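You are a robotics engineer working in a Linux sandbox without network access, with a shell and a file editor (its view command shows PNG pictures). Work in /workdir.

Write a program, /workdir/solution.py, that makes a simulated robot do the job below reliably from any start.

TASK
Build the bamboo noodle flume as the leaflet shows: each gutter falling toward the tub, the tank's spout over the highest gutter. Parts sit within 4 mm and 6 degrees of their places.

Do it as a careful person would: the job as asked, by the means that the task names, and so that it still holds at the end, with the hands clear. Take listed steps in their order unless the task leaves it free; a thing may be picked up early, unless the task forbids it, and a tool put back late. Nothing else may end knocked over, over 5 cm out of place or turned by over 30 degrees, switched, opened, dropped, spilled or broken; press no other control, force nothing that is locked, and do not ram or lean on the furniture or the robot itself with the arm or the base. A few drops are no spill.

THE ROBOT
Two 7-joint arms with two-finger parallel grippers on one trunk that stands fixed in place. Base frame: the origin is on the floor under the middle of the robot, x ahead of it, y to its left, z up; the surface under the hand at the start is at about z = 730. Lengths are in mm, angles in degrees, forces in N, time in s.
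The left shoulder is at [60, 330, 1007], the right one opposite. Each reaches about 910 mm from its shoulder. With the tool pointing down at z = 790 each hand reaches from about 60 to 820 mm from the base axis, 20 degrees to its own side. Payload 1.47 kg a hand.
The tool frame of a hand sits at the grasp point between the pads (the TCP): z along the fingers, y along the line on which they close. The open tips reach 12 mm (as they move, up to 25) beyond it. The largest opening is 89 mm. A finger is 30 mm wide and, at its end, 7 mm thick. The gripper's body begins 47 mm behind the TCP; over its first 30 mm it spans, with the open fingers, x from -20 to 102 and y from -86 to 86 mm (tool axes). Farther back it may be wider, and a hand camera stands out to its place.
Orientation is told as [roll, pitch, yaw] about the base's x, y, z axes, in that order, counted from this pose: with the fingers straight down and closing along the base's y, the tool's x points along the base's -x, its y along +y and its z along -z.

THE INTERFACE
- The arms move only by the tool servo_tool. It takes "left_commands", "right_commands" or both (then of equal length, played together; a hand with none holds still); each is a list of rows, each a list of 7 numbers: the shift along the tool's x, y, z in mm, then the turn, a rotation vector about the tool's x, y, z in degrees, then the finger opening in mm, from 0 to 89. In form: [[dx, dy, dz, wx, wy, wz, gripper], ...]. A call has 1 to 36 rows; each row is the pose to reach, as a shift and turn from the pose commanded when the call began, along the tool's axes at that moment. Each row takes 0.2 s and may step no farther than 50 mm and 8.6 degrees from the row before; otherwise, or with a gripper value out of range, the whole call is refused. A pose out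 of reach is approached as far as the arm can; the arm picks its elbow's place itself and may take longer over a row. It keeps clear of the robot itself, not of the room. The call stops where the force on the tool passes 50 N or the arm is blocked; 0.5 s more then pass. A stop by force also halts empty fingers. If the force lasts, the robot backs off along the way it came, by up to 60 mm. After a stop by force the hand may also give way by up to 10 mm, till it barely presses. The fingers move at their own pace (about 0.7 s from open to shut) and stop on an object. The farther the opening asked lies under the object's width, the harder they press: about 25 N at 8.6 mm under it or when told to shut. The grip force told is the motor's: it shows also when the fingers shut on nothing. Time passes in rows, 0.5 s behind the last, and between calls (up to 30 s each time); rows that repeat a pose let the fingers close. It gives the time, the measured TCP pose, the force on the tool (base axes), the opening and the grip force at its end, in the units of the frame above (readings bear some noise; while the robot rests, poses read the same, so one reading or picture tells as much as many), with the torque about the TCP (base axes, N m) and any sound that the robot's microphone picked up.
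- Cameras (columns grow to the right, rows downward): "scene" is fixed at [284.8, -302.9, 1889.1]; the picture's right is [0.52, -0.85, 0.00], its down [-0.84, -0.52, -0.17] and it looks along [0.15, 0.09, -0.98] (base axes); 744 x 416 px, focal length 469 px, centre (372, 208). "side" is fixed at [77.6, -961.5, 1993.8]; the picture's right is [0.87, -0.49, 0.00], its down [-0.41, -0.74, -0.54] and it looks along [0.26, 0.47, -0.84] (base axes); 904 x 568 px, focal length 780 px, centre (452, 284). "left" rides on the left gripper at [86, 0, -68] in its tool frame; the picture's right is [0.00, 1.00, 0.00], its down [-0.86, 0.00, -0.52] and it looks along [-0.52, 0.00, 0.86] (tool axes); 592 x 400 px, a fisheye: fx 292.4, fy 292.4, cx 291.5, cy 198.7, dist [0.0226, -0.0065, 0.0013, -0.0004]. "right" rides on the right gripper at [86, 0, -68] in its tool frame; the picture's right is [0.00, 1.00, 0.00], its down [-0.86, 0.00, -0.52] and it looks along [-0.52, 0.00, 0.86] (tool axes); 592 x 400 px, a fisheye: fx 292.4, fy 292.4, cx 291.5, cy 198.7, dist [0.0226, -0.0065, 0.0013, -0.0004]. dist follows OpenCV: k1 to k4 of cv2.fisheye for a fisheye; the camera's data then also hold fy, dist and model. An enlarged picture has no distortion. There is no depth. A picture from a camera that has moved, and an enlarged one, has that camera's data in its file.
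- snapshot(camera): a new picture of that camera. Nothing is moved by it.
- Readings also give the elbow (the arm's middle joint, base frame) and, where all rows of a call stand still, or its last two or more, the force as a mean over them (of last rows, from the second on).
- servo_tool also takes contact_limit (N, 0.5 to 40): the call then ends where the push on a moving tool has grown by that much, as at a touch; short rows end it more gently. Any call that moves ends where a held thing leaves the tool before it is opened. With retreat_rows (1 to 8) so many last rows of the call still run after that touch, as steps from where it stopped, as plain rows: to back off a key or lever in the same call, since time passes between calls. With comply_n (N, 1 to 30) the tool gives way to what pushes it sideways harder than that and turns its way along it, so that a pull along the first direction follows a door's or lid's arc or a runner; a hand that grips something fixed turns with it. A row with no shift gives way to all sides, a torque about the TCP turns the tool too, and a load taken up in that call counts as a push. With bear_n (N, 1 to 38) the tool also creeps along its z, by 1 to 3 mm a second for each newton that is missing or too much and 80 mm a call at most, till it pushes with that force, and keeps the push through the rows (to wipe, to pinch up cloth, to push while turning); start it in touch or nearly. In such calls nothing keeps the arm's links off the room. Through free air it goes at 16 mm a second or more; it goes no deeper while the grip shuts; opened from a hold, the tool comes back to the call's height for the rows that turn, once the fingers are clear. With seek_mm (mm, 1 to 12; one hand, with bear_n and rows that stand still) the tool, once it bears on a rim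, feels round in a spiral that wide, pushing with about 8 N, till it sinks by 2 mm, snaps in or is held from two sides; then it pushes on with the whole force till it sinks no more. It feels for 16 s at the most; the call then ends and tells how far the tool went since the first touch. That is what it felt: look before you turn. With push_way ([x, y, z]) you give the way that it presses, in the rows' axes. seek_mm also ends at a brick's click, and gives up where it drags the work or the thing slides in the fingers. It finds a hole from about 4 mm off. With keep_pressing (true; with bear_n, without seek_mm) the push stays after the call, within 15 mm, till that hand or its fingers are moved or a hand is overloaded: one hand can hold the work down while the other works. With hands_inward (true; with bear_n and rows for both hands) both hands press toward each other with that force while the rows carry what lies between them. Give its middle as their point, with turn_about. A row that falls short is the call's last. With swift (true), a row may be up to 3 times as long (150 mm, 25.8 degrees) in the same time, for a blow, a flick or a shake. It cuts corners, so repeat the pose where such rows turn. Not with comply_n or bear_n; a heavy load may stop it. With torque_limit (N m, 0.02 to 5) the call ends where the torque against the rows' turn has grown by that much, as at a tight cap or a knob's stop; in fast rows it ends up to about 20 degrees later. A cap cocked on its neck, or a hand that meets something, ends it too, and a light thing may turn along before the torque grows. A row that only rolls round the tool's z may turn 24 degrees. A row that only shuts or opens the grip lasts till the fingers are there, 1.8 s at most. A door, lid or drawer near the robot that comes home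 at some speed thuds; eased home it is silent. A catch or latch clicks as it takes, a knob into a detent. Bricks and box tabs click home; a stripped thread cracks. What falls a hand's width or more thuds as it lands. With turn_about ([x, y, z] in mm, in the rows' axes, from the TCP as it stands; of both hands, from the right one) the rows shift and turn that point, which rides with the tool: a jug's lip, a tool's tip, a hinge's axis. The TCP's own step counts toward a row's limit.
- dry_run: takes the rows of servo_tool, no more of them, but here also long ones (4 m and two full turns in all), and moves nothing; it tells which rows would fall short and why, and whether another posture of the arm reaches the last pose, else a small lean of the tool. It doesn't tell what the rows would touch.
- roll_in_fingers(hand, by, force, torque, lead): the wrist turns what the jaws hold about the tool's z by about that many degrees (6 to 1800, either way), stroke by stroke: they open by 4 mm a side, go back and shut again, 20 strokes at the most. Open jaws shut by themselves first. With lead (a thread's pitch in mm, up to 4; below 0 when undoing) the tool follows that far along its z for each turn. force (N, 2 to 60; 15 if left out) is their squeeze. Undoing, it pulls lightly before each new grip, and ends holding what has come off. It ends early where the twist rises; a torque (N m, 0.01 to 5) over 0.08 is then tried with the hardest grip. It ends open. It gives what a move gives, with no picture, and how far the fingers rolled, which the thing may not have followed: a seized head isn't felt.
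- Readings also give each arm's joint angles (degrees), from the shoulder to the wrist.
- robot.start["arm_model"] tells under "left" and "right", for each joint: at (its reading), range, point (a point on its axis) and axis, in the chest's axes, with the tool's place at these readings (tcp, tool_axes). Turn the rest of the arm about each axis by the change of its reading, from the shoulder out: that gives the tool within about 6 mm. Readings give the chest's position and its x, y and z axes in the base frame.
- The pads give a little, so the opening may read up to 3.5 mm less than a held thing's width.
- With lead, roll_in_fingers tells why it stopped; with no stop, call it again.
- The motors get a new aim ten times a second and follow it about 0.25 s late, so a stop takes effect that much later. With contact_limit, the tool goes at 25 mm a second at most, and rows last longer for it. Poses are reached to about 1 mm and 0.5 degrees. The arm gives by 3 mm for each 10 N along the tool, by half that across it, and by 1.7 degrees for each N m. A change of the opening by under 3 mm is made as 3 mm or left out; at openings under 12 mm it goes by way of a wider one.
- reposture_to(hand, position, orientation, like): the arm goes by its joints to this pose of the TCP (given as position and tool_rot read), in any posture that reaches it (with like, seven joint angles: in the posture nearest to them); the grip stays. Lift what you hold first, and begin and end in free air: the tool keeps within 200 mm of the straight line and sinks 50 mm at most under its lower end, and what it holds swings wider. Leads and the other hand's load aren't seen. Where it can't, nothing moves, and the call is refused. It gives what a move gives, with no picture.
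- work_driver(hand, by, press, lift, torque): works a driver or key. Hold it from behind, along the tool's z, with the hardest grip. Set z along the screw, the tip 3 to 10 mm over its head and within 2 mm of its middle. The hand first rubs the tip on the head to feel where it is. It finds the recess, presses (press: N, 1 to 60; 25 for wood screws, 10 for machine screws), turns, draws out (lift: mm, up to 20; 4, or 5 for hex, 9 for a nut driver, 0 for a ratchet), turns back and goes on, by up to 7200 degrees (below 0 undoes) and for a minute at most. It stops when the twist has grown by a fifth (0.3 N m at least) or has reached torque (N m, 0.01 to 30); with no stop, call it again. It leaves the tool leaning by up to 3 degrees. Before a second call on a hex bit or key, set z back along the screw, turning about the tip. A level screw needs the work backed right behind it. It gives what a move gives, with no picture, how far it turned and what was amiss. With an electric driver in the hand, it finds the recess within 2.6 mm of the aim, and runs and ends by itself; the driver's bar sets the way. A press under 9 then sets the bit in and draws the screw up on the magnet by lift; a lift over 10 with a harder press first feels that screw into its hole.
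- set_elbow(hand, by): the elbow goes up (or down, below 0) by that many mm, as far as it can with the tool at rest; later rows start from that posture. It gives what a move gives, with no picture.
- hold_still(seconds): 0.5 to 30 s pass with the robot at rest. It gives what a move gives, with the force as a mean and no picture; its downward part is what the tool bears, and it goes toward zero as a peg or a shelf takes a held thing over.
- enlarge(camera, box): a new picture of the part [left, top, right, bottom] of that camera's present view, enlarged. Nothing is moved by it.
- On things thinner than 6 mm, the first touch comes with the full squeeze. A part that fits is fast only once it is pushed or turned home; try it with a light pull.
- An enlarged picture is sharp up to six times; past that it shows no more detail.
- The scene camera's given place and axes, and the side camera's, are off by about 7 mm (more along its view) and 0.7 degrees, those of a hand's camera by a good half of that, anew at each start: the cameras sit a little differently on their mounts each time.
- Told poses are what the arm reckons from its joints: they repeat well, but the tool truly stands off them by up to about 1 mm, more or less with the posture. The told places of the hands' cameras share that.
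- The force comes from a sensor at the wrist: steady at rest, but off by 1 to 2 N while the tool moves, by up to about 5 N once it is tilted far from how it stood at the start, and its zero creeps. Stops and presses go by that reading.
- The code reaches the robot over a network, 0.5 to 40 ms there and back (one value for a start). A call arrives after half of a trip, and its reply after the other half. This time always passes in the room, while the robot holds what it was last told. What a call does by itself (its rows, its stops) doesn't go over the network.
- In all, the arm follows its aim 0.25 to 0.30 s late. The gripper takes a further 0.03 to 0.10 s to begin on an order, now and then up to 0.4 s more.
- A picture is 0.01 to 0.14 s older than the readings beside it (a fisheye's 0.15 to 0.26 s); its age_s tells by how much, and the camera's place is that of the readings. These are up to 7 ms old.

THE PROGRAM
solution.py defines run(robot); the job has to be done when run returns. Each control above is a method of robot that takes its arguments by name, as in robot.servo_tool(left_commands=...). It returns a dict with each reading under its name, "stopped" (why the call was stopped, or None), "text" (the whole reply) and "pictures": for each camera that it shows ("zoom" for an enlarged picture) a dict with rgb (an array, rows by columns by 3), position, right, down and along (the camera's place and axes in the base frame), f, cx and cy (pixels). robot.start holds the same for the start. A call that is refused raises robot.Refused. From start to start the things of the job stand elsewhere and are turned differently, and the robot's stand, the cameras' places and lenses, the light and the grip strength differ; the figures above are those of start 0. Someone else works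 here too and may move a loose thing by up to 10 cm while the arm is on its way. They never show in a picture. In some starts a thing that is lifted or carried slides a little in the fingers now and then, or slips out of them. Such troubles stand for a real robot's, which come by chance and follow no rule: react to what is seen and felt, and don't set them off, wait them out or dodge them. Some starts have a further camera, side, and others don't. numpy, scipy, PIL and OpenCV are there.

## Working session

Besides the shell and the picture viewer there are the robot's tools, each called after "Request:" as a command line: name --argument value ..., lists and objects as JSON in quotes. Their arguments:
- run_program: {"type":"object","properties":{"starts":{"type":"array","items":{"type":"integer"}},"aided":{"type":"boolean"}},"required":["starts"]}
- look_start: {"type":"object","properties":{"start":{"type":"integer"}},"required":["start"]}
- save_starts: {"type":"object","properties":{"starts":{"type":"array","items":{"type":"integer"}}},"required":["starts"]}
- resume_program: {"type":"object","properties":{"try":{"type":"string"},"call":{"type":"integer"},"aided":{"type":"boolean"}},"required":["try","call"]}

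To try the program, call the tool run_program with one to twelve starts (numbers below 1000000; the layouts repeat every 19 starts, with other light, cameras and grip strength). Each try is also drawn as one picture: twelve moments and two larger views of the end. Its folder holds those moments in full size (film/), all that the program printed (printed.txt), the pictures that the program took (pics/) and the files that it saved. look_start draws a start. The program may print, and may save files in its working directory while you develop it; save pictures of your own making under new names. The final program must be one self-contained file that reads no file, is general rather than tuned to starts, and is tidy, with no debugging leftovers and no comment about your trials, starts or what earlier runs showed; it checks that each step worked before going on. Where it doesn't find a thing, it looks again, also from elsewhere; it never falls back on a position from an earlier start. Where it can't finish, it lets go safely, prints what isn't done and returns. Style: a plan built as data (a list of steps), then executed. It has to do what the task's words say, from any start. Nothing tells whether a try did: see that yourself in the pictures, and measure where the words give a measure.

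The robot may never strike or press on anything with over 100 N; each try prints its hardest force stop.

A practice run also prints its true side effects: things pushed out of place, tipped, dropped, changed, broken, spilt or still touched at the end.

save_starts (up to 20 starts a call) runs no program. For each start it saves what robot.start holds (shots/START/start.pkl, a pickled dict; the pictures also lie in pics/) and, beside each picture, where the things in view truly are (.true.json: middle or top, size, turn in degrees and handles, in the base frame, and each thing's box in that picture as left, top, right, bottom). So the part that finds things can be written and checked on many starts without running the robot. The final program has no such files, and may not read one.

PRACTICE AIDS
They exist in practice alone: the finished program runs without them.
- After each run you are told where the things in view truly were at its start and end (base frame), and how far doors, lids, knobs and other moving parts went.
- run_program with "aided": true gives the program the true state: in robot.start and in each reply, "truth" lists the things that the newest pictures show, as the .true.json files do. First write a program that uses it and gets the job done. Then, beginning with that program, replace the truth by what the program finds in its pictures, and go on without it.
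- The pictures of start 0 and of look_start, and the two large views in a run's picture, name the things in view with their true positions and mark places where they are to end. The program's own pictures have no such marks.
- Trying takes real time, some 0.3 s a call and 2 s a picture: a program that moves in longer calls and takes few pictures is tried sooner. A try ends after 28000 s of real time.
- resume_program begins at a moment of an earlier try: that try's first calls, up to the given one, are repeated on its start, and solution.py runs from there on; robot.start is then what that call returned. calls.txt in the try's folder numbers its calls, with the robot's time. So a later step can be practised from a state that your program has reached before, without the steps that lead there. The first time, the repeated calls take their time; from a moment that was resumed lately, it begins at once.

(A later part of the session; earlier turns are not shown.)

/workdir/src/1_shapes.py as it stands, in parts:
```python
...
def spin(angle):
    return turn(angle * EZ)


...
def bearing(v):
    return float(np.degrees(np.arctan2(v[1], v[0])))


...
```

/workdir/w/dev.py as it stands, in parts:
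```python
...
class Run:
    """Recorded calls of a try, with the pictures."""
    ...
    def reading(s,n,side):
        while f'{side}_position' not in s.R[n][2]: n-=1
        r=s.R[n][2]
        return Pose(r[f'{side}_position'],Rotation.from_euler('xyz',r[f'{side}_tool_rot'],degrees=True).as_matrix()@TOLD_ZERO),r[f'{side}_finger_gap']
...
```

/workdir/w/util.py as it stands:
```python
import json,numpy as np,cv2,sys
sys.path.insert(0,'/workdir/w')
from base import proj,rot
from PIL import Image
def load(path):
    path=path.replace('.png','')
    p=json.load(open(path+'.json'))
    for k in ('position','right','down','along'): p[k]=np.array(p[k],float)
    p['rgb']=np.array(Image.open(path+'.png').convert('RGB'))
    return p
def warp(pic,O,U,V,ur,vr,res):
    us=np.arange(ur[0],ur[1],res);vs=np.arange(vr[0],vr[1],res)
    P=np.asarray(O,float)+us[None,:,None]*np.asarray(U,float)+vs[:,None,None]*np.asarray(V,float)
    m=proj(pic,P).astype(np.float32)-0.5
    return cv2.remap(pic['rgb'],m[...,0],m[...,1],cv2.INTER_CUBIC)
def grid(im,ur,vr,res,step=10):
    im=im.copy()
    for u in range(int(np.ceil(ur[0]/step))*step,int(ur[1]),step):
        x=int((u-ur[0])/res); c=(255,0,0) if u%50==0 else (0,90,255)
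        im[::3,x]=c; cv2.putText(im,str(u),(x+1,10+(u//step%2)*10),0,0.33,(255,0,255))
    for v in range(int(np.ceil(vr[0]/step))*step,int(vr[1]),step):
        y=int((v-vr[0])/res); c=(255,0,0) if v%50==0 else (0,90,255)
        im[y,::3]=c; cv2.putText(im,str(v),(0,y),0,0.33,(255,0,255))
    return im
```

```bash
cd /workdir; cat src/2_vision.py src/3_world.py
```

```text
# ---------------------------------------------------------------------------------------------
# Seeing
# ---------------------------------------------------------------------------------------------

# Colours as logarithms relative to the table top: (brightness, red - green, green - blue),
# then the spread of each.
COLOURS = {
    "table": ((-0.15, 0.00, -0.01), (0.40, 0.03, 0.055)),
    "wood": ((-0.55, 0.35, 0.29), (0.30, 0.06, 0.06)),
    "pale": ((-0.30, 0.03, 0.26), (0.25, 0.035, 0.07)),
    "green": ((-1.00, -0.20, 0.62), (0.35, 0.09, 0.20)),
    "olive": ((-1.55, 0.06, 0.33), (0.40, 0.05, 0.10)),
    "dark": ((-2.00, 0.10, 0.02), (0.60, 0.13, 0.12)),
    "red": ((-1.30, 0.80, 0.10), (0.50, 0.22, 0.10)),
    "straw": ((-0.85, 0.25, 0.52), (0.30, 0.05, 0.08)),
    "birch": ((-0.25, 0.13, 0.20), (0.25, 0.035, 0.05)),
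    "blue": ((-0.70, -0.30, -0.45), (0.50, 0.18, 0.20)),
}


class View:
    """A picture of a hand camera, whole or enlarged. The mount, which all views of that camera
    share, corrects the place that the picture tells."""

    def __init__(self, picture, tool, gap, mount):
        self.picture, self.tool, self.mount = picture, tool, mount
        self.told = Pose(picture["position"],
                         np.transpose([picture[k] for k in ("right", "down", "along")]))
        self.rgb = cv2.GaussianBlur(np.asarray(picture["rgb"], np.float32), (0, 0), 0.8)
        light = cv2.GaussianBlur(self.rgb.mean(2), (0, 0), 6)[..., None] + 40
        self.slopes = [cv2.Sobel(self.rgb, -1, *d, ksize=3) / (8 * light) for d in ((1, 0), (0, 1))]
        rows, columns = np.indices(self.rgb.shape[:2])
        right, down = (columns - picture["cx"]) / picture["f"], (rows - picture["cy"]) / picture["f"]
        self.free = np.pad(np.ones(np.subtract(rows.shape, 12), bool), 6)
        if "dist" in picture:                       # the gripper's body fills the lowest rows
            self.free &= (down < 0.555) & (np.hypot(right, down) < 1.09)
        else:
            self.free &= down < 0.64
        self.free = self.without(*[tool.out(p) for p in finger_parts(round(gap))]).free

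    @property
    def camera(self):
        return self.told * Pose(self.mount[:3], turn(self.mount[3:]))

    def project(self, points):
        q, pic = self.camera.into(points), self.picture
        centre = [pic["cx"] - 0.5, pic["cy"] - 0.5]
        if "dist" not in pic:
            return q[..., :2] / q[..., 2:].clip(5) * pic["f"] + centre
        r = np.hypot(q[..., 0], q[..., 1]) + 1e-9
        a = np.arctan2(r, q[..., 2])
        stretch = a * np.polyval([*pic["dist"][::-1], 1.0], a * a) / r
        return q[..., :2] * stretch[..., None] * [pic["f"], pic["fy"]] + centre

    def without(self, *bodies):
        """The same view with what these clouds of points cover left out."""
        covered = np.zeros(self.free.shape, np.uint8)
        for points in bodies:
            hull = cv2.convexHull(np.rint(self.project(points)).astype(np.int32))
            cv2.fillConvexPoly(covered, hull, 1)
        view, rim = copy.copy(self), 2 * int(2 + self.picture["f"] / 200) + 1
        view.free = self.free & (cv2.dilate(covered, np.ones((rim, rim), np.uint8)) == 0)
        return view

    def pixels(self, points):
        """The flat pixel index of each point, and whether the picture shows that pixel."""
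        height, width = self.free.shape
        u, v = np.moveaxis(np.rint(self.project(points)).astype(int), -1, 0)
        index = v.clip(0, height - 1) * width + u.clip(0, width - 1)
        return index, self.free.ravel()[index]

    @cached_property
    def colours(self):
        """For each pixel, the likelihood of each of the COLOURS."""
        logs = np.log(self.rgb + 10).reshape(-1, 3)
        tints = logs @ np.array([[1 / 3, 1, 0], [1 / 3, -1, 1], [1 / 3, 0, -1]], np.float32)
        index, shown = self.pixels(lattice([250, -900, TABLE], [950, 500, TABLE], 10))
        top = tints[np.unique(index[shown])]
        if len(top) < 100:
            top = tints[self.free.ravel()]
        top = top[top[:, 0] > np.percentile(top[:, 0], 90) - 0.5]
        white = np.array([np.median(top[:, 0]), 0.02, 0.10])
        for width in (0.16, 0.08, 0.05):
            near = np.linalg.norm(top[:, 1:] - white[1:], axis=1) < width
            white = np.median(top[near], 0) if near.sum() > 20 else white
        tints -= white.astype(np.float32)
        odds = np.stack([np.exp(-0.5 * (((tints - mean) / spread) ** 2).sum(1)) / np.prod(spread)
                         for mean, spread in np.float32(list(COLOURS.values()))], -1)
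        return odds / (odds.sum(1, keepdims=True) + 1.0)


class Field:
    """The colours that several views see on level planes over a patch of the table."""

    STEP, LAYER, PAD = 4.0, 8.0, 82

    def __init__(self, views, lo, hi):
        self.views, self.lo, self.hi = views, lo, hi
        axes = [np.arange(a, b, self.STEP) for a, b in zip(lo, hi)]
        self.spots = np.stack(np.meshgrid(*axes, indexing="ij"), -1)
        self.layers, self.planes = {}, {}

    def layer(self, level):
        if level not in self.layers:
            points = np.insert(self.spots, 2, TABLE + level * self.LAYER, -1)
            total = np.zeros((*points.shape[:2], len(COLOURS)), np.float32)
            weights = np.full(points.shape[:2], 1e-9, np.float32)
            for view in self.views:
                distance = np.linalg.norm(points - view.camera.p, axis=-1)
                near = distance < 700
                index, shown = view.pixels(points[near])
                weight = np.float32(shown * (300 / distance[near].clip(200)) ** 4)
                total[near] += view.colours[index] * weight[:, None]
                weights[near] += weight
            self.layers[level] = total / weights[..., None]
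        return self.layers[level]

    def plane(self, colours, z):
        key = colours, round(z / self.LAYER)
        if key not in self.planes:
            channels = [list(COLOURS).index(c) for c in colours]
            self.planes[key] = np.pad(self.layer(key[1])[..., channels].sum(-1), self.PAD)
        return self.planes[key]

    def score(self, marks, stance):
        """For each spot, how well a thing's marks match if it is there in that stance."""
        rows, columns = self.spots.shape[:2]
        total = np.zeros((rows, columns), np.float32)
        for colours, weight, points in marks:
            for x, y, z in stance.out(points).tolist():
                i, j = self.PAD + round(x / self.STEP), self.PAD + round(y / self.STEP)
                total += weight / len(points) * self.plane(colours, z)[i:i + rows, j:j + columns]
        return total

    def search(self, marks, stances, count):
        """The best few poses for a thing with these marks, as (score, pose), the best first."""
        best = np.full(self.spots.shape[:2], -np.inf, np.float32)
        which = np.zeros(best.shape, int)
        for k, stance in enumerate(stances):
            score = self.score(marks, stance)
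            which[score > best] = k
            best = np.maximum(best, score)
        found = []
        for _ in range(count):
            at = np.unravel_index(best.argmax(), best.shape)
            found.append((best[at], stances[which[at]].shifted([*self.spots[at], TABLE])))
            best[np.linalg.norm(self.spots - self.spots[at], axis=-1) < 24] = -np.inf
        return found

    def search_upright(self, shape, count):
        step = np.clip(np.degrees(8 / shape.radius), 2, 10)
        stances = [Pose(R=spin(angle)) for angle in np.arange(0, shape.period or 1, step)]
        return self.search(shape.marks, stances, count)

    def search_fallen(self, shape, levels, count):
        """The same for a part in any attitude, with its lowest point at one of the levels."""
        if shape.name == "gutter":
            attitudes = [turn(pitch * EY) @ turn(roll * EX)
                         for pitch in (-18, 0, 18) for roll in range(0, 360, 36)]
        else:
            attitudes = [turn(tilt * EY) @ spin(angle) for tilt in range(0, 181, 15)
                         for angle in range(30, shape.period or 31, 60)]
        found = []
        for R in attitudes:
            rest = shape.at_rest(R)
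            stances = [Pose(level * EZ, spin(a)) * rest for level in levels for a in range(0, 360, 9)]
            found += self.search(shape.marks_when_turned(R), stances, 2)
        return sorted(found, key=lambda result: -result[0])[:count]


class Trace:
    """How strong an edge a view shows at each offset across each point of a thing's outline."""

    def __init__(self, view, thing, relief, reach):
        eye, pose = view.camera.p, thing.pose
        points, tangents = thing.shape.outline(pose.into(eye))
        points, tangents = pose.out(points), tangents @ pose.R.T
        keep = view.pixels(points)[1] & (np.linalg.norm(points - eye, axis=1) < 560)
        keep &= np.linalg.norm(np.cross(unit(points - eye), tangents), axis=1) > 0.2
        keep[keep] = ~relief.hides(points[keep], eye)
        self.points, tangents = points[keep], tangents[keep]
        self.across = unit(np.cross(self.points - eye, tangents))
        self.offsets = np.linspace(-reach, reach, 49)
        self.response, self.sigma = np.zeros((0, 49)), np.zeros(0)
        if keep.any():
            at = view.project(self.points)
            normal = unit(view.project(self.points + tangents) - at)[:, ::-1] * [1, -1]
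            scale = ((view.project(self.points + self.across) - at) * normal).sum(1)
            where = np.float32(at[:, None] + (normal * scale[:, None])[:, None] * self.offsets[:, None])
            change = sum(cv2.remap(slope, where, None, cv2.INTER_CUBIC) * normal[:, k, None, None]
                         for k, slope in enumerate(view.slopes))
            grey = change.mean(-1, keepdims=True)
            self.response = np.linalg.norm(grey + 2.5 * (change - grey), axis=-1)
            self.sigma = np.hypot(0.15, 0.3 / scale)

    def rates(self, about):
        """How far each point moves across the outline for a shift (mm) and a turn (degrees)."""
        return np.hstack([self.across, np.radians(np.cross(self.points - about, self.across))])

    def edges(self, expected, width):
        """The offset of the edge near the expected one at each point, and the weight it merits."""
        r, step = self.response, self.offsets[1] - self.offsets[0]
        width = np.maximum(width, 3 * self.sigma)[:, None]
        peak = (r[:, 1:-1] >= r[:, :-2]) & (r[:, 1:-1] > r[:, 2:])
        miss = (self.offsets[1:-1] - np.reshape(expected, (-1, 1))) / width
        merit = peak * r[:, 1:-1] * np.exp(-0.5 * miss ** 2)
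        k, rows = merit.argmax(1) + 1, np.arange(len(r))
        before, at, after = r[rows, k - 1], r[rows, k], r[rows, k + 1]
        fraction = np.clip(0.5 * (before - after) / (before - 2 * at + after - 1e-9), -0.5, 0.5)
        return self.offsets[k] + step * fraction, np.clip(merit.max(1) / 0.04 - 0.3, 0, 1)


def best_motion(traces, rates):
    """Tries motions with each component in -1..1; returns that which lays most points on edges."""
    response = np.vstack([t.response for t in traces])
    response = response / (response + 0.05)
    offsets, rng = traces[0].offsets, np.random.default_rng(0)
    rows, leaders = np.arange(len(response)), np.zeros((1, rates.shape[1]))
    for spread, blur in ((1, 2.5), (0.35, 1.5), (0.12, 0.7), (0.04, 0.5)):
        smooth = gaussian_filter1d(response, blur, axis=1)
        smooth[:, [0, -1]] = 0
        trials = leaders[rng.integers(len(leaders), size=900)]
        trials = np.vstack([leaders, trials + rng.uniform(-spread, spread, trials.shape)])
        k = np.rint((trials @ rates.T - offsets[0]) / (offsets[1] - offsets[0])).astype(int)
        merit = smooth[rows, k.clip(0, len(offsets) - 1)].sum(1) - 1.5 * (trials ** 2).sum(1)
        leaders = trials[np.argsort(-merit)[:10]]
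    return leaders[0]


def robust_solve(rates, offsets, weights, sigma, start, stiffness):
    """Least squares that gives little weight to far-off offsets and is drawn lightly to zero."""
    x = start
    for _ in range(6):
        w = weights / sigma ** 2 / (1 + ((rates @ x - offsets) / (2 * sigma)) ** 2)
        x = np.linalg.solve(rates.T * w @ rates + np.diag(stiffness + 0 * x), rates.T @ (w * offsets))
    return x


def motions(shifts=(), turns=()):
    """The ways that a fit may move a thing: shifts (mm) and turns (degrees) at their largest."""
    return np.array([[*v, 0, 0, 0] for v in shifts] + [[0, 0, 0, *v] for v in turns], float)


def sliding(shape, reach=7.0):
    """The motions of a thing that stands on the table."""
    swing = min(10.0, np.degrees(reach / shape.radius))
    return motions([reach * EX, reach * EY], [swing * EZ] if shape.period else [])


def tumbling(shape, R, reach=7.0):
    """The motions of a thing in the attitude R that rests on who knows what."""
    arms = shape.cloud - shape.height / 2 * EZ
    turns = [R[:, k] * min(20.0, np.degrees(reach / np.linalg.norm(np.delete(arms, k, 1), axis=1).max()))
             for k in range(3 if shape.period else 2)]
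    return motions(reach * np.diag([1, 1, 1.5]), turns)


def fit(thing, views, relief, ways, reach, about, least):
    """Moves the thing so that its outline lies on the pictures' edges.

    Returns the share of the outline that then has an edge (0 if fewer than the least number of its
    points are in sight), and the evidence: by how much the outline with an edge outweighs that without.
    """
    about = thing.middle if about is None else about
    for stage, width in enumerate((1.2, 0.7, 0.5)):
        traces = [Trace(view, thing, relief, 3.5 if stage else reach) for view in views]
        traces = [t for t in traces if len(t.points)]
        if sum(len(t.points) for t in traces) < least:
            return 0.0, -np.inf
        parts = [t.rates(about) @ ways.T for t in traces]
        rates, sigma = np.vstack(parts), np.concatenate([t.sigma for t in traces])
        x = np.zeros(len(ways)) if stage else best_motion(traces, rates)
        offsets, weights = np.hstack([t.edges(part @ x, width) for t, part in zip(traces, parts)])
        x = robust_solve(rates, offsets, weights, sigma, x, 4.0)
        thing.pose = thing.pose.turned(turn(x @ ways[:, 3:]), about).shifted(x @ ways[:, :3])
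    on_edge = weights * (np.abs(rates @ x - offsets) < 0.3 + 2.5 * sigma)
    return float(np.average(on_edge, weights=1 / sigma)), float(((on_edge - 0.4) / sigma).sum())


def best_fit(kind, starts, views, relief, ways, reach=6.0, about=None, least=14):
    """Fits a thing from each of several poses, of which the first is the likeliest; returns the
    quality and the thing for the fit with the most evidence."""
    things = [Thing(kind, start) for start in starts]
    qualities, evidence = np.transpose([fit(t, views, relief, ways, reach, about, least) for t in things])
    evidence[0] *= 1.05
    return qualities[evidence.argmax()], things[evidence.argmax()]


def calibrate(mount, views, pose, relief):
    """Corrects a camera's mount by its views of the board; returns the board's pose as it sees it.

    In the first rounds each view is matched to the board on its own, within a wide reach.
    """
    board, ways = Thing("board", pose), motions([EX, EY], [EZ])
    stiffness = np.array([0.01, 0.01, 0.01, 1, 1, 1, 30, 30, 30])
    for reach, width in ((14, 1.5), (8, 1.5), (0, 1.2), (0, 0.7), (0, 0.5)):
        blocks, found, sigmas = [], [], []
        for view in views:
            trace = Trace(view, board, relief, 4.0 + 1.2 * reach)
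            if len(trace.points) < 80:
                continue
            expected = 0.0
            if reach:
                free = trace.rates(trace.points.mean(0)) @ motions(reach * np.eye(3), [reach / 8 * EZ]).T
                expected = free @ best_motion([trace], free)
            by_mount = -trace.rates(view.camera.p) @ np.kron(np.eye(2), view.camera.R)
            blocks.append(np.hstack([trace.rates(board.middle) @ ways.T, by_mount]))
            found.append(trace.edges(expected, width))
            sigmas.append(trace.sigma * (3 if reach else 1))
        if not blocks:
            break
        rates, (offsets, weights) = np.vstack(blocks), np.hstack(found)
        x = np.linalg.solve(rates.T * weights @ rates + np.diag(stiffness), rates.T @ (weights * offsets))
        x = robust_solve(rates, offsets, weights, np.concatenate(sigmas), x, stiffness)
        board.pose = board.pose.turned(spin(x[2]), board.middle).shifted([x[0], x[1], 0])
        mount += x[3:]
    return board.pose


def presence(thing, view, relief):
    """The share of the thing's own colours that shows at its place; None if that is out of sight."""
    shares = []
    for colours, weight, points in thing.marks:
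        if weight > 0 and "table" not in colours:
            points = thing.pose.out(points)
            index, shown = view.pixels(points)
            shown &= np.linalg.norm(points - view.camera.p, axis=1) < 480
            shown &= unit(view.camera.p - points)[:, 2] > 0.6
            shown &= ~relief.hides(points, view.camera.p)
            if shown.mean() < 0.7:
                return None
            channels = [list(COLOURS).index(c) for c in colours]
            shares.append(view.colours[index[shown]][:, channels].sum(1).mean())
    return max(shares)


# ---------------------------------------------------------------------------------------------
# What is where
# ---------------------------------------------------------------------------------------------

POSTS = ("tank post", "long post", "medium post", "short post")
FITTINGS = ("board", "rack", "leaflet", "carton")
STOCK = Counter({**dict.fromkeys(SHAPES, 1), "cup": 2, "gutter": 3, **dict.fromkeys(POSTS[1:], 2)})


class World:
    def __init__(self):
        self.things = []
        self.footholds = []                         # spots where parts were seen to stand
        self.last_seen = {}                         # kind: where a part of it went missing

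    @property
    def board(self):
        return next((t for t in self.things if t.kind == "board"), None)

    def relief(self, *without):
        return Relief([t for t in self.things if t not in without])

    def loose(self, kind=None):
        return [t for t in self.things
                if t.seat is None and t.kind not in FITTINGS and kind in (None, t.kind)]

    def missing(self):
        return STOCK - Counter(t.kind for t in self.things)

    def forget(self, thing):
        self.things.remove(thing)
        self.last_seen[thing.kind] = thing.middle

    def set_board(self, pose):
        self.board.pose = pose
        for thing in self.things:
            if thing.seat is not None:
                thing.pose = pose * thing.seat

    def strays(self):
        """The loose parts that lie on the board, the highest first."""
        board = Relief([self.board])
        return sorted((t for t in self.loose() if board.under(t.hull).max() > TABLE), key=lambda t: -t.top)

    def neighbours(self, things):
        """The other loose parts that are close to these, the closest first."""
        points = np.vstack([np.full(3, np.inf), *[t.hull[::5] for t in things]])[:, :2]
        gaps = {t: cdist(t.hull[::5, :2], points).min() for t in self.loose() if t not in things}
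        return sorted((t for t in gaps if gaps[t] < 50), key=gaps.get)

    def is_taken(self, thing):
        """Whether known things fill the room that this one would need."""
        cells, heights = thing.cells()
        tops = self.relief().top[cells]
        if thing.tilt > 15:
            return np.mean(np.abs(tops - heights) < 8) > 0.4
        return np.mean(tops > thing.pose.p[2] + BOARD_TOP - HOLE_FLOOR + 3) > 0.3

    def is_covered(self, thing):
        cells, heights = thing.cells()
        return np.mean(self.relief(thing, self.board).top[cells] > heights) > 0.5

    def could_rest(self, thing):
        """Whether it touches the table or known things so that they would bear it."""
        hull, middle = thing.hull, thing.middle
        contacts = np.float32(hull[hull[:, 2] < self.relief(thing).under(hull, 4) + 7, :2])
        return (len(contacts) > 0 and middle[2] > TABLE + 8
                and cv2.pointPolygonTest(cv2.convexHull(contacts), tuple(middle[:2]), True) > -15)

    def supports(self, kind, pose):
        """The heights that a thing of that kind may stand at, at the place of this pose."""
        fittings = Relief([t for t in self.things if t.kind in FITTINGS])
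        if kind in FITTINGS or fittings.under(pose.p, 8) <= TABLE:
            return [TABLE]
        return [TABLE, TABLE + BOARD_TOP, TABLE + (HOLE_FLOOR if kind in POSTS else RECESS_FLOOR)]

    def examine(self, kind, pose, fallen, views, relief):
        """Fits a thing of that kind near a rough pose; returns the fit's quality and the thing.

        Posts differ only in length, so an upright one may turn out to be of another kind.
        """
        shape = SHAPES[kind]
        if not len(shape.edges):
            return 0.6, Thing(kind, pose)
        views = sorted(views, key=lambda v: np.linalg.norm((v.camera.p - pose.p)[:2]))[:7]
        for kinds in ([kind], POSTS if kind in POSTS and not fallen else [kind]):
            if fallen:
                starts, ways = [pose], tumbling(shape, pose.R, 8)
            else:
                starts, ways = [pose.at_height(z) for z in self.supports(kind, pose)], sliding(shape)
            starts = [other for start in starts for other in shape.lookalikes(start)]
            quality, thing = max((best_fit(k, starts, views, relief, ways, 10) for k in kinds),
                                 key=lambda result: result[0])
            if quality < (0.2 if fallen else 0.3):
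                break
            pose = thing.pose
        return quality, thing

    def guesses(self, kind, field, fallen_too):
        """Rough (score, pose, whether fallen) for the missing things of a kind, by their colours."""
        shape, spare = SHAPES[kind], 5 if kind in POSTS else 0 if kind in FITTINGS else 2
        found = [(*result, False) for result in field.search_upright(shape, self.missing()[kind] + spare)]
        if fallen_too and kind not in FITTINGS:
            alike = [t.hull for t in self.things
                     if t.kind not in FITTINGS and set(t.shape.colours) & set(shape.colours)]
            rest = Field([view.without(*alike) for view in field.views], field.lo, field.hi)
            built = max([t.top - TABLE for t in self.things if t.seat], default=0)
            levels = [0, BOARD_TOP, *np.arange(45, built, 30)]
            found += [(*result, True) for result in rest.search_fallen(shape, levels, 16)]
            if shape.colours == self.board.shape.colours:
                spots = self.board.pose.out(lattice([-290, -65, 0], [290, 65, 0], 16))
                inside = ((field.lo < spots[:, :2]) & (spots[:, :2] < field.hi)).all(1)
                found += [(0.6, Pose(spot), False) for spot in spots[inside]]
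        return [guess for guess in found if guess[0] > 0.4]

    def candidates(self, kinds, field, fallen_too):
        """Things that may be the missing ones of these kinds, the likeliest first."""
        relief, found = self.relief(), []
        for kind in filter(self.missing().get, kinds):
            for score, pose, fallen in self.guesses(kind, field, fallen_too):
                quality, thing = self.examine(kind, pose, fallen, field.views, relief)
                if fallen_too and score * quality > 0.38: note("  guess", score, quality, fallen, thing, self.could_rest(thing))  # DEV
                if score * quality > (0.2 if kind in FITTINGS else 0.38):
                    if not fallen or self.could_rest(thing):
                        found.append((quality + 0.3 * score - 0.1 * fallen, thing))
        return [thing for _, thing in sorted(found, key=lambda candidate: -candidate[0])]

    def discover(self, views, lo=WORK_LO, hi=WORK_HI, kinds=tuple(SHAPES), fallen_too=False):
        """Adds the missing things that the views show in a patch of the table, and yields each."""
        field = Field(views, np.maximum(lo, WORK_LO), np.minimum(hi, WORK_HI))
        for group in [(k,) for k in kinds if k not in POSTS] + [[k for k in kinds if k in POSTS]]:
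            for thing in self.candidates(group, field, fallen_too):
                if self.missing()[thing.kind] and (thing.kind in FITTINGS or not self.is_taken(thing)):
                    self.things.append(thing)
                    note("found", thing)  # DEV
                    yield thing

    def take_stock(self, views, kinds=tuple(SHAPES)):
        """Adds the things that stand on the table, and notes where the parts among them stand."""
        self.footholds += [t.pose.p[:2] for t in self.discover(views, kinds=kinds) if t.kind not in FITTINGS]

    def forget_absent(self, view):
        """Drops the loose parts that a view doesn't show at their places; returns them."""
        absent = []
        for thing in self.loose():
            if np.linalg.norm(thing.middle - view.camera.p) < 480:
                share = presence(thing, view, self.relief(thing))
                if share is not None and share < 0.4:
                    note("absent", thing, share)  # DEV
                    absent.append(thing)
                    self.forget(thing)
        return absent

    def resting_places(self, thing, R=np.eye(3)):
        """Free poses for a thing in an attitude, between the spots where parts have stood. Fallen
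        parts are given more room, as they are harder to take."""
        hull, relief = cv2.convexHull(np.float32(self.footholds)), self.relief(thing)
        fallen = Relief([t for t in self.loose() if t.tilt > 15 and t is not thing])
        spots = [p for p in lattice(WORK_LO, WORK_HI, 20) if cv2.pointPolygonTest(hull, tuple(p), True) > 5]
        angles = range(0, 360, 45 if R[2, 2] < 0.9 else 90 if thing.shape.period else 360)
        rest, used = thing.shape.at_rest(R), []
        for spot in sorted(spots, key=lambda p: np.linalg.norm(p - [450, 0])):
            if all(np.linalg.norm(spot - other) > 55 for other in used):
                for angle in angles:
                    pose = Pose([*spot, TABLE], spin(angle)) * rest
                    points = pose.out(thing.shape.cloud[::11])
                    if max(relief.under(points, 20).max(), fallen.under(points, 60).max()) <= TABLE:
                        used.append(spot)
                        yield pose
```

```bash
cd /workdir; cat src/4_hand.py; cat w/build.py
```

```text
# ---------------------------------------------------------------------------------------------
# The arms
# ---------------------------------------------------------------------------------------------

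class Trouble(Exception):
    """Something didn't go as planned; the step is begun again from a fresh look."""


class Slipped(Trouble):
    """The part has left the fingers."""


class Moved(Trouble):
    """A thing isn't where it was thought to be."""


FINGERS_DOWN = np.diag([1.0, -1.0, -1.0])
TOLD_ZERO = np.diag([-1.0, 1.0, -1.0])
CAMERA_AT, CAMERA_PITCH = np.array([86.0, 0.0, -68.0]), 31.0
TALLEST_PART = 170.0


def attitude(heading, lean=0.0, roll=0.0):
    """The camera is on the side of the heading; with a lean the fingers point that way too."""
    return Rotation.from_euler("ZXY", [heading, roll, -lean], degrees=True).as_matrix() @ FINGERS_DOWN


def ramp(excess, scale):
    return (max(excess, 0.0) / scale) ** 2


class Hand:
    UPPER_ARM, FOREARM, WRIST_LENGTH, WRIST_OFFSET, FOREARM_KINK = 297.7, 351.2, 247.0, 76.0, 12.75

    def __init__(self, robot, side):
        self.robot, self.side = robot, side
        self.sign = 1 if side == "left" else -1
        self.shoulder = np.array([60.0, 330.0 * self.sign, 1007.0])
        self.mount = np.zeros(6)
        self.load = None                            # the part in the fingers
        self.held = None                            # its pose in the tool's frame
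        self.grip = None                            # the way that it is held
        self.whole_view = None                      # the last picture that wasn't enlarged
        self.parked = self.at_rest = self.fell_short = False
        self.read(robot.start)
        self.opening = float(np.clip(self.gap, 0, 89))

    def read(self, reply):
        told = Rotation.from_euler("xyz", reply[f"{self.side}_tool_rot"], degrees=True)
        self.tool = Pose(reply[f"{self.side}_position"], told.as_matrix() @ TOLD_ZERO)
        self.gap, self.elbow = reply[f"{self.side}_finger_gap"], reply[f"{self.side}_elbow"]
        self.joints, self.at_rest = np.array(reply[f"{self.side}_joint angles"]), False
        if self.load:
            self.load.pose = self.tool * self.held

    def call(self, control, **arguments):
        try:
            reply = getattr(self.robot, control)(**arguments)
        except self.robot.Refused as refusal:
            raise Trouble(f"the robot refused {control}: {refusal}") from None
        if control not in ("snapshot", "enlarge"):
            self.read(reply)
        return reply

    def azimuth(self, point):
        return bearing(point - self.shoulder)

    @property
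    def is_wound_up(self):
        """Whether the shoulder has twisted toward its stops, the wrist has flipped over, or the
        arm has fallen short of a goal since it was last unfolded."""
        return abs(self.joints[2]) > 90 or self.joints[5] < 0 or self.fell_short

    # What the arm can do

    def posture(self, tool):
        """With the elbow up: the wrist, the elbow, the wrist's bend and the hand's twist."""
        x, _, z = tool.R.T
        heel = tool.p - self.WRIST_LENGTH * z
        forearm = unit(heel - self.shoulder)
        for _ in range(3):
            offset = unit(forearm - forearm @ z * z)
            wrist = heel - self.WRIST_OFFSET * offset
            span = np.linalg.norm(wrist - self.shoulder)
            ahead = (wrist - self.shoulder) / span
            up = unit(EZ - ahead[2] * ahead)
            cosine = (self.FOREARM ** 2 + span ** 2 - self.UPPER_ARM ** 2) / (2 * self.FOREARM * span)
            dip = np.arccos(np.clip(cosine, -1, 1))
            axis = dip + np.radians(self.FOREARM_KINK)
            forearm = np.cos(axis) * ahead - np.sin(axis) * up
        elbow = wrist - self.FOREARM * (np.cos(dip) * ahead - np.sin(dip) * up)
        bend = np.degrees(np.arctan2(-z @ (np.sin(axis) * ahead + np.cos(axis) * up), z @ forearm))
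        return wrist, elbow, bend, angle_between(x, offset)

    def spare_reach(self, tool):
        return self.UPPER_ARM + self.FOREARM - np.linalg.norm(self.posture(tool)[0] - self.shoulder)

    def strain(self, tool):
        """0 for an easy pose, more near the arm's limits, infinite beyond them."""
        wrist, _, bend, twist = self.posture(tool)
        span = np.linalg.norm(wrist - self.shoulder)
        spare = self.UPPER_ARM + self.FOREARM - span
        off_other_arm = np.hypot(*(wrist - self.shoulder * [1, -1, 1])[:2])
        if spare < 5 or span < 170 or off_other_arm < 240 or not 10 < bend < 150 or twist > 160:
            return np.inf
        return (ramp(45 - spare, 20) + ramp(230 - span, 30) + ramp(300 - off_other_arm, 40)
                + ramp(30 - bend, 10) + ramp(twist - 90, 40))

    def body_points(self, tool):
        """Points of the gripper's body and of the forearm's underside."""
        wrist, elbow, _, _ = self.posture(tool)
        side = 45 * unit(np.cross(wrist - elbow, EZ))
        under = [spaced(wrist, elbow, 20) + shift for shift in (-62 * EZ, side - 40 * EZ, -side - 40 * EZ)]
        return np.vstack([tool.out(GRIPPER_BODY), *under])

    def crowding(self, tool, gaps, relief):
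        """0 if the hand has ample room at and above this pose, infinite if it would touch."""
        fingers = tool.out(np.vstack([p for gap in gaps for p in finger_parts(round(gap))]))
        body, least = self.body_points(tool), np.inf
        for margin, cost in ((2, 9), (4, 5), (8, 2), (12, 0.7), (20, 0)):
            if ((fingers[:, 2] < relief.under(fingers, margin) + 1).any()
                    or (body[:, 2] < relief.under(body, margin + 4) + margin / 2 + 4).any()):
                break
            least = cost
        return least

    def clear_height(self, tool, relief, margin, floor=TABLE):
        """The lowest height of this pose at which hand and load clear everything by the margin."""
        own = [*finger_parts(round(self.gap)), *finger_parts(round(self.opening))]
        if self.load:
            own.append(self.held.out(self.load.shape.cloud[::23]))
        points = np.vstack([tool.out(np.vstack(own)), self.body_points(tool)])
        ground = np.maximum(relief.under(points, margin), floor)
        return tool.p[2] + (ground + margin - points[:, 2]).max()

    def within_reach(self, tool):
        """The pose, drawn toward the shoulder as far as the arm needs."""
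        inward = unit((self.shoulder - tool.p) * [1, 1, 0])
        for _ in range(40):
            if self.spare_reach(tool) > 20:
                break
            tool = tool.shifted(10 * inward)
        return tool

    def top_reach(self, tool, height):
        """That height, or else the highest above the pose at which the arm can hold the tool so."""
        while height > tool.p[2] and self.spare_reach(tool.at_height(height)) < 8:
            height -= 5
        return height

    def between(self, a, b, step, turn_step):
        """Poses from a (left out) to b; the hand turns the way that keeps clear of its stop."""
        ends = []
        for pose in (a, b):
            angles = Rotation.from_matrix(pose.R @ FINGERS_DOWN).as_euler("ZXY", degrees=True)
            azimuth = self.azimuth(pose.p - self.WRIST_LENGTH * pose.R[:, 2])
            ends.append(np.r_[pose.p, azimuth + wrap(angles[0] - azimuth), -angles[2], angles[1]])
        change = ends[1] - ends[0]
        count = np.ceil(max(np.linalg.norm(change[:3]) / step, np.abs(change[3:]).sum() / turn_step, 1))
        return [Pose(v[:3], attitude(*v[3:])) for v in np.linspace(*ends, int(count) + 1)[1:]]

    def route(self, goal, relief, floor):
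        """Waypoints that rise, cross over everything and come down above the goal."""
        start, best = self.tool, None
        if np.linalg.norm((goal.p - start.p)[:2]) < 25:
            floor = TABLE
        for margin, pull in itertools.product((26, 14, 8), (0, 60, 130, 220)):
            corners = [start, goal]
            if pull:
                corners[1:1] = [c.shifted(pull * unit((self.shoulder - c.p) * [1, 1, 0]))
                                if self.spare_reach(c) < 200 else c for c in corners]
            track = [start] + [p for a, b in zip(corners, corners[1:]) for p in self.between(a, b, 22, 7)]
            heights = np.array([max(self.clear_height(p, relief, margin),
                                    self.top_reach(p, self.clear_height(p, relief, margin, floor - margin)))
                                for p in track])
            heights[[0, -1]] = np.maximum(heights[[0, -1]], [start.p[2], goal.p[2]])
            padded = np.pad(heights, 1, "edge")
            heights = np.max([padded[:-2], heights, padded[2:]], 0)
            heights = np.minimum(np.maximum.accumulate(heights), np.maximum.accumulate(heights[::-1])[::-1])
            track = [p.at_height(z) for p, z in zip(track, heights)]
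            spare = min(self.spare_reach(p) for p in track)
            if best is None or spare > best[0]:
                best = spare, track
            if spare > 6:
                break
        return best[1]

    def viewpoint(self, point, relief, distance, aside, slant):
        """The cost and the pose to look down on a point at a slant; aside turns it round that point."""
        options = []
        for lean, swing in itertools.product(range(-10, 31 + slant, 10), (0, -30, 30, -60, 60)):
            heading = self.azimuth(point) + aside + swing
            R = attitude(heading, lean)
            sight = attitude(heading, lean - CAMERA_PITCH + 8)[:, 2]
            wish = Pose(point - distance * sight - R @ CAMERA_AT, R)
            tool = self.within_reach(wish)
            tool = self.within_reach(tool.at_height(max(tool.p[2], self.clear_height(tool, relief, 26))))
            cost = np.linalg.norm(tool.p - wish.p) / 40 + abs(abs(lean - 25) - slant) / 12 + abs(swing) / 40
            options.append((cost + self.strain(tool), tool))
        return min(options, key=lambda option: option[0])

    # What the arm does

    def send(self, poses, **options):
        """Follows poses that lie a row apart; returns why the arm stopped, or None."""
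        self.parked = False
        for first in range(0, len(poses), 20):
            rows, undo = [], self.tool.inverse()
            for pose in self.between(self.tool, poses[first], 48, 8.3) + poses[first + 1:first + 20]:
                move = undo * pose
                rotation = Rotation.from_matrix(move.R).as_rotvec(degrees=True)
                rows.append([*map(float, move.p), *map(float, rotation), self.opening])
            reply = self.call("servo_tool", **{f"{self.side}_commands": rows}, **options)
            if self.load and (self.gap < self.grip.least_gap or "left the tool" in str(reply["stopped"])):
                raise Slipped(f"the {self.load.kind} slipped out of the fingers")
            if reply["stopped"]:
                return reply["stopped"]
            if np.linalg.norm(self.tool.p - pose.p) > 8:
                break
        return None

    def go(self, *waypoints, careful=False):
        """Moves through free air; if careful, slowly and only till it touches something."""
        step = 5 if careful else 30 if self.load else 40
        poses = [p for a, b in zip((self.tool, *waypoints), waypoints)
                 for p in self.between(a, b, step, step / 4 if careful else 7.5)]
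        if self.send(poses, **({"contact_limit": 8} if careful else {})):
            raise Trouble(f"the {self.side} hand met something on its way")
        if np.linalg.norm(self.tool.p - waypoints[-1].p) > 8:
            self.fell_short = True
            raise Trouble(f"the {self.side} arm can't reach its goal")

    def raise_elbow(self):
        sag = self.posture(self.tool)[1][2] - self.elbow[2]
        if sag > 40:
            before = self.joints, self.tool  # DEV
            self.call("set_elbow", hand=self.side, by=float(sag))
            note("elbow", self.side, sag, self.posture(self.tool)[1][2] - self.elbow[2], before[0].round(), self.joints.round(), self.tool.p - before[1].p)  # DEV

    def travel(self, goal, relief, floor=None, careful=False):
        """Goes to a pose over everything that is known, and no lower than the floor."""
        track = self.route(goal, relief, floor or TABLE + (70 if self.load else TALLEST_PART + 10))
        if track[0].p[2] > self.tool.p[2] + 2:
            self.go(track[0])
        self.raise_elbow()
        self.go(*track[1:])
        self.raise_elbow()
        if track[-1].p[2] > goal.p[2] + 2:
            self.go(goal, careful=careful)

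    def settle(self, goal, point):
        """Goes to a nearby pose and corrects it till a point of the tool's frame is in line."""
        self.go(goal, careful=True)
        for _ in range(3):
            miss = (goal.out(point) - self.tool.out(point)) * [1, 1, 0]
            if np.linalg.norm(miss) < 0.5:
                break
            self.go(self.tool.shifted(miss))

    def feel(self, shift, limit, step):
        """Goes straight on till it touches; returns whether it did."""
        poses = self.between(self.tool, self.tool.shifted(shift), step, 7.5)
        return self.send(poses, contact_limit=limit) is not None

    def rise(self, by):
        """Goes straight up, as far of that as the arm can."""
        height = max(self.top_reach(self.tool, self.tool.p[2] + by), self.tool.p[2] + min(by, 15))
        self.send(self.between(self.tool, self.tool.at_height(height), 30, 7.5))

    def set_opening(self, opening):
        self.opening = float(opening)
        self.send([self.tool] * 2)

    def look(self, points=None):
        """The camera's whole view, or an enlarged one of what lies around the points."""
        if not self.at_rest:
            self.call("hold_still", seconds=0.5)
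            self.at_rest = True
        if points is None:
            picture = self.call("snapshot", camera=self.side)["pictures"][self.side]
            self.whole_view = View(picture, self.tool, self.gap, self.mount)
            return self.whole_view
        whole = self.whole_view
        pixels = whole.project(whole.tool.out(self.tool.into(points)))
        size = np.array(whole.free.shape[::-1]) - 1
        lo = np.clip(pixels.min(0) - 14, 0, size - 100)
        hi = np.clip(pixels.max(0) + 14, lo + 100, size)
        reply = self.call("enlarge", camera=self.side, box=[int(v) for v in (*lo, *hi)])
        return View(reply["pictures"]["zoom"], self.tool, self.gap, self.mount)

    def rest_pose(self):
        place = np.array([240.0, 640.0 * self.sign, 1080.0])
        return Pose(place, attitude(self.azimuth(place), 10))

    def unfold(self):
        """Goes to the rest pose, in a posture with the elbow up and the joints in mid-range."""
        self.opening, self.fell_short = 89.0, False
        self.rise(max(1080 - self.tool.p[2], 1))
        rest = self.rest_pose()
        told = Rotation.from_matrix(rest.R @ TOLD_ZERO).as_euler("xyz", degrees=True)
        like = [-self.sign * self.azimuth(rest.p), -10, 0, 110, 0, 70, 0]
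        try:
            self.call("reposture_to", hand=self.side, position=rest.p.tolist(),
                      orientation=told.tolist(), like=like)
        except Trouble:
            self.send(self.between(self.tool, rest, 40, 7.5))
        self.parked = np.linalg.norm(self.tool.p - rest.p) < 30

    def park(self, relief):
        if not self.parked:
            try:
                self.travel(self.rest_pose(), relief)
                self.parked = not self.is_wound_up
            except Trouble as trouble:
                print(f"Parking: {trouble}")
        if not self.parked:
            note("UNFOLD", self.side, self.joints.round())  # DEV
            self.unfold()


# ---------------------------------------------------------------------------------------------
# Choosing hand and grasp
# ---------------------------------------------------------------------------------------------

class Grip(namedtuple("Grip", "anchor depth slope width play leans cost overhang", defaults=[0, np.inf])):
    """A way to hold a part.

    anchor: where the pads meet its upper edge; depth: how far below that they reach; slope: of a
    wall that is pinched; play: room at each side of the open fingers; overhang: how far leaning
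    pads may reach past the anchor, which lets them take the part where it lies on its side.
    """

    @property
    def opening(self):
        return min(self.width + 2 * self.play, 89)

    @property
    def least_gap(self):
        return max(self.width - 12, 0.3 * self.width)


LEANS, GUTTER_LEANS = (-30, -15, 0, 10, 20, 30, 40, 50), (-40, -30, -15, 0, 15, 30, 40)
ACROSS_LEANS = (-105, -90, -75, 75, 90, 105)
LYING_LEANS = (-52, -45, -38, -30, 45, 52, 60, *ACROSS_LEANS)


def post_grips(length):
    """A post is held at its shoulder. One that lies may also be taken across, anywhere along it,
    and a short one by its two ends, which needs no room beside it."""
    shoulder = length - PEG
    grips = [Grip((0, 0, shoulder), 32, 0, 28, 8, LEANS),
             Grip((0, 0, shoulder), 32, 0, 28, 7, LYING_LEANS, 3, 10.5)]
    grips += [Grip((0, 0, z), 32, 0, 28, 7, ACROSS_LEANS, cost + abs(z - 10 - length / 2) / 30, overhang)
              for z in np.arange(25, shoulder, 24) for cost, overhang in ((1, 10.5), (5, 4.5))]
    if shoulder < 86:
        grips += [Grip((x, 14, shoulder / 2), 6.5, 90, shoulder, 6, (0,), 18 + bool(x)) for x in (0, -7, 7)]
    return grips


GRIPS = {
    **{kind: post_grips(SHAPES[kind].height) for kind in POSTS},
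    "gutter": [Grip(GUTTER_FRAME.p, 26, 0, 44, 8, GUTTER_LEANS),
               *[Grip(GUTTER_FRAME.out(x * EX), 15, 0, 44, 7, GUTTER_LEANS, 2 + abs(x) / 30)
                 for x in (0, -50, 50)],
               *[Grip(GUTTER_FRAME.out([x, 19.8, 0]), 13, 21, 6, 5, GUTTER_LEANS, 6 + abs(x) / 30)
                 for x in (0, -40, 40)]],
    "tank": [Grip((0, 0, 80), 32, 0, 54, 8, LEANS),
             Grip((0, 0, 80), 36, 0, 54, 7, LYING_LEANS, 3, 18),
             Grip((0, 0, 80), 36, 0, 54, 7, LYING_LEANS, 7, 5),
             Grip((0, 0, 21), 30, 0, 54, 7, ACROSS_LEANS, 7, 5),
             Grip((0, 27, 40), 20, 90, 80, 4.5, (0,), 12)],
    "cup": [Grip((0, 0, 55), 28, 0, 55, 8, LEANS),
            Grip((0, 23, 55), 18, 6, 8.5, 5, LEANS[:-1], 1.5),
            Grip((0, 0, 55), 30, 0, 55, 7, LYING_LEANS, 5, 18),
            Grip((0, 0, 55), 30, 0, 55, 7, LYING_LEANS, 9, 4),
            Grip((0, 25, 27.5), 18, 90, 55, 7, (0,), 12)],
    "lid": [Grip((0, 0, 27), 12, 0, 17.4, 9, LEANS)],
    "tub": [Grip((0, 51.6, 37.3), 20, 16, 7, 9.5, LEANS[:-1])],
    "basket": [Grip((0, 45.8, 43), 10, 19.5, 5.5, 6, LEANS[:-1])],
}

# grasp: the tool in the part's frame; direct: whether the goal is the part's place in the flume.
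Plan = namedtuple("Plan", "cost hand thing grip grasp goal direct", defaults=[True])


@lru_cache(maxsize=None)
def grasps(kind):
    """(cost, grip, tool pose in the part's frame) for the ways to hold a part, the best first."""
    found = []
    headings = {0: (0,), 180: (0, 180), 360: range(0, 360, 15)}[SHAPES[kind].period]
    for grip in GRIPS[kind] + [grip._replace(play=3.5, cost=grip.cost + 3) for grip in GRIPS[kind]]:
        tip = tip_length(grip.width)
        pad = lattice([-15, 0, tip - 38], [15, 0, tip], 1)
        for lean, side in itertools.product(grip.leans, (-1, 1) if grip.slope else (1,)):
            R = attitude(0, lean)
            x, _, z = (pad @ R.T).T
            ahead = -1 if lean < 0 else 1
            advance = min(-ahead * x[z <= z.min() + grip.depth].mean(), grip.overhang - (ahead * x).max())
            tool = Pose([ahead * advance, 0, -grip.depth - z.min()], R)
            wall = Pose(np.multiply(grip.anchor, [1, side, 1]), turn(-side * grip.slope * EX))
            cost = grip.cost + min((lean / (18 if grip.depth < 13 else 28)) ** 2, 8) + (lean < 0) * 0.3
            found += [(cost, grip, wall * Pose(R=spin(heading)) * tool) for heading in headings]
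    return sorted(found, key=lambda grasp: grasp[0])


def way_out(pose, tool):
    """The way that the fingers leave a part: up, or along themselves if it isn't upright."""
    return EZ if pose.R[2, 2] > 0.99 else -tool.R[:, 2]


def end_cost(hand, grip, pose, tool, relief):
    """The cost of taking or leaving a part at a pose, with the tool at the other pose: the arm's
    strain, the want of room for the hand, and what blocks the camera's sight."""
    hover = tool.shifted((grip.depth + 25) * way_out(pose, tool))
    cost = hand.strain(tool) if tool.R[2, 2] < -0.45 else np.inf
    if cost < np.inf:
        cost = max(cost, hand.strain(hover))
    if cost < np.inf:
        cost += hand.crowding(tool, (grip.width, grip.opening), relief)
    if cost < np.inf:
        cost += min(hand.strain(tool.shifted(130 * EZ)), 4) / 4
        cost += 8 * relief.hides(tool.p + ring(15, 15, 6), tool.out(CAMERA_AT)).mean()
        if pose.R[2, 2] <= 0.99:
            cost += hand.crowding(hover, (grip.opening,), relief) / 4
    return cost + abs(wrap(bearing(tool.R[:, 0]) - hand.azimuth(tool.p))) / 150


def best_spin(hand, grip, grasp, kind, pose, relief, shunned=()):
    """The cost and the spin of a part at a pose that suits a grasp best, if the part is round.

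    Grasps cost more for each of the shunned (hand, tool attitude) pairs that they resemble.
    """
    options = []
    for angle in (0,) if SHAPES[kind].period else bearing(pose.R[2]) + np.arange(0, 360, 10):
        turned = Pose(R=spin(angle))
        tool = pose * turned * grasp
        dislike = sum(1 + 3 * np.allclose(tool.R, R, atol=0.25) for h, R in shunned if h is hand)
        options.append((end_cost(hand, grip, pose, tool, relief) + dislike, turned))
    return min(options, key=lambda option: option[0])


def plan_moves(hands, thing, goals, relief, shunned=()):
    """For each goal that one hand can bring a thing to, the cheapest plan."""
    options = list(itertools.product(grasps(thing.kind), hands))

    @lru_cache(maxsize=None)
    def taking(k):
        (_, grip, grasp), hand = options[k]
        return best_spin(hand, grip, grasp, thing.kind, thing.pose, relief, shunned)

    for goal in goals:
        best = Plan(np.inf, *[None] * 5)
        for k, ((cost, grip, grasp), hand) in enumerate(options):
            if cost >= best.cost:
                break
            extra, at_start = taking(k)
            if cost + extra < best.cost:
                leaving, at_goal = best_spin(hand, grip, grasp, thing.kind, goal, relief)
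                if cost + extra + leaving < best.cost:
                    best = Plan(cost + extra + leaving, hand, thing, grip, at_start * grasp,
                                goal * at_goal * at_start.inverse())
        if best.hand:
            yield best
import glob,sys
src=''.join(open(f).read() for f in sorted(glob.glob('/workdir/src/[1-9]_*.py')))
if 'final' in sys.argv: src=''.join(l for l in src.splitlines(True) if not l.rstrip().endswith('# DEV'))
else: src+=open('/workdir/w/devtail.py').read()
if 'drop' in sys.argv: src+=f'DROP = {sys.argv[2]}\n'+open('/workdir/w/drop.py').read()
open('/workdir/solution.py','w').write(src); compile(src,'solution.py','exec'); print(len(src.splitlines()),'lines')
```

```bash
cd /workdir/w; cat > t20.py <<'E'
from dev import *
import os
for d in sorted(glob.glob('/workdir/runs/01[67]*')+glob.glob('/workdir/runs/020*')):
    if not os.path.exists(d+'/rec.pkl'): continue
    try: r=Run(os.path.basename(d))
    except Exception as e: continue
    side=None
    for l in r.log:
        m=re.match(r'\s*(\d+) plan tank (left|right).*\((.*)\) tank$',l)
        if m: side=m.group(2); pl=m.group(3)
        m=re.match(r'\s*(\d+) lowered tank (\S+) (\[.*\])',l)
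        if m: n=int(m.group(1)); low=m.group(2),m.group(3)
        m=re.match(r'\s*(\d+) verify tank \S+ \[.*\] \[(.*)\]',l)
        if m and side:
            k=n
            while r.R[k][0]!='hold_still': k+=1
            x=r.R[k][2]; k2=k+1
            while r.R[k2][0]!='servo_tool': k2+=1
            y=r.R[k2][2]; T,_=r.reading(k,side)
            f=np.array(x[side+'_contact_force'])-np.array(y[side+'_contact_force'])
            t=np.array(x[side+'_ft_torque'])-np.array(y[side+'_ft_torque'])
            print(os.path.basename(d),side,pl,low,'F',f@spin(bearing(T.R[:,0])),'T',t,'spin',m.group(2).split()[-1], 'dp',np.array(y[side+'_position'])-x[side+'_position'])
E
OMP_NUM_THREADS=1 python3 t20.py 2>&1 | grep -v "^pics" | cut -c1-220
```

```text
016_start48 right 550,-36,955 h60 l-0 r0 ('0.38', '[0.3 0.5]') F [-0.05  0.09  0.1 ] T [0.03 0.   0.01] spin 0.0 dp [-1.  -0.2 -0.1]
016_start49 left 561,74,957 h-105 l10 r0 ('0.32', '[0.5 -0.5]') F [ 0.05 -0.19  0.2 ] T [0.02 0.02 0.  ] spin 0.3 dp [ 0.   0.  -0.1]
016_start51 left 713,41,959 h-0 l20 r0 ('0.40', '[-0.1 0.2]') F [ 0.1 -0.1  0.3] T [0.02 0.01 0.  ] spin 0.1 dp [0. 0. 0.]
016_start54 left 610,123,955 h-30 l-0 r0 ('0.39', '[0.4 -0.1]') F [0.22 0.02 0.7 ] T [-0.03 -0.02  0.  ] spin -0.5 dp [-0.1  0.1 -0.3]
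016_start56 right 549,136,953 h-12 l60 r0 ('0.40', '[0.3 0.3]') F [ 0.07 -0.29  0.3 ] T [0.   0.02 0.03] spin -4.3 dp [-0.1 -0.4  0. ]
017_start52 left 612,181,955 h-105 l-0 r0 ('0.70', '[0.2 0.0]') F [-0.07 -0.12  0.  ] T [-0.01  0.02 -0.01] spin 0.1 dp [0.2 0.  0. ]
017_start57 left 554,27,956 h165 l-30 r0 ('0.20', '[0.3 -0.5]') F [ 0.64 -0.45  0.1 ] T [-0.04 -0.05 -0.03] spin -0.0 dp [0.1 1.5 0.2]
017_start58 left 659,75,957 h-15 l10 r0 ('0.36', '[0.3 -0.0]') F [0.  0.  0.1] T [0.03 0.03 0.  ] spin -0.3 dp [ 0.   0.  -0.1]
017_start59 left 658,76,960 h-30 l30 r0 ('0.22', '[0.3 -0.6]') F [0.17 0.1  0.4 ] T [0.03 0.   0.  ] spin 0.5 dp [-0.1  1.   0. ]
017_start60 right 563,-40,957 h30 l10 r0 ('0.32', '[1.1 0.8]') F [0.14 0.04 0.5 ] T [-0.02 -0.05 -0.01] spin 0.1 dp [0. 0. 0.]
020_start62 left 560,26,955 h-90 l-0 r0 ('0.73', '[0.2 -0.5]') F [-0.2  0.2  0.2] T [-0.02  0.    0.  ] spin -0.1 dp [-0.1  0.   0. ]
020_start64 left 658,-25,960 h-165 l-30 r0 ('0.97', '[0.2 -0.4]') F [-0.08 -0.29  0.2 ] T [ 0.    0.   -0.01] spin 0.2 dp [ 0.   0.  -0.1]
020_start65 left 609,124,955 h-105 l-0 r0 ('0.13', '[-0.3 -0.2]') F [-0.1  -0.03  0.1 ] T [0.   0.02 0.  ] spin -0.1 dp [0. 0. 0.]
020_start67 right 549,-34,955 h61 l-0 r0 ('0.47', '[0.1 0.3]') F [-0.04 -0.14  0.2 ] T [0.   0.01 0.  ] spin 0.0 dp [0. 0. 0.]
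020_start71 left 612,180,955 h-106 l-0 r0 ('-0.16', '[0.5 -0.1]') F [-0.03  0.1   0.  ] T [0.03 0.01 0.  ] spin -0.1 dp [0.1 0.  0. ]
020_start72 left 660,-28,960 h45 l40 r0 ('0.29', '[-0.1 -0.0]') F [0.  0.  0.2] T [0.03 0.01 0.02] spin 0.1 dp [ 0.   0.  -0.1]
020_start73 left 611,124,955 h-30 l-0 r0 ('1.42', '[0.6 0.1]') F [ 0.19 -0.12  0.2 ] T [-0.03 -0.01 -0.01] spin 4.0 dp [0.1 0.  0.1]
```

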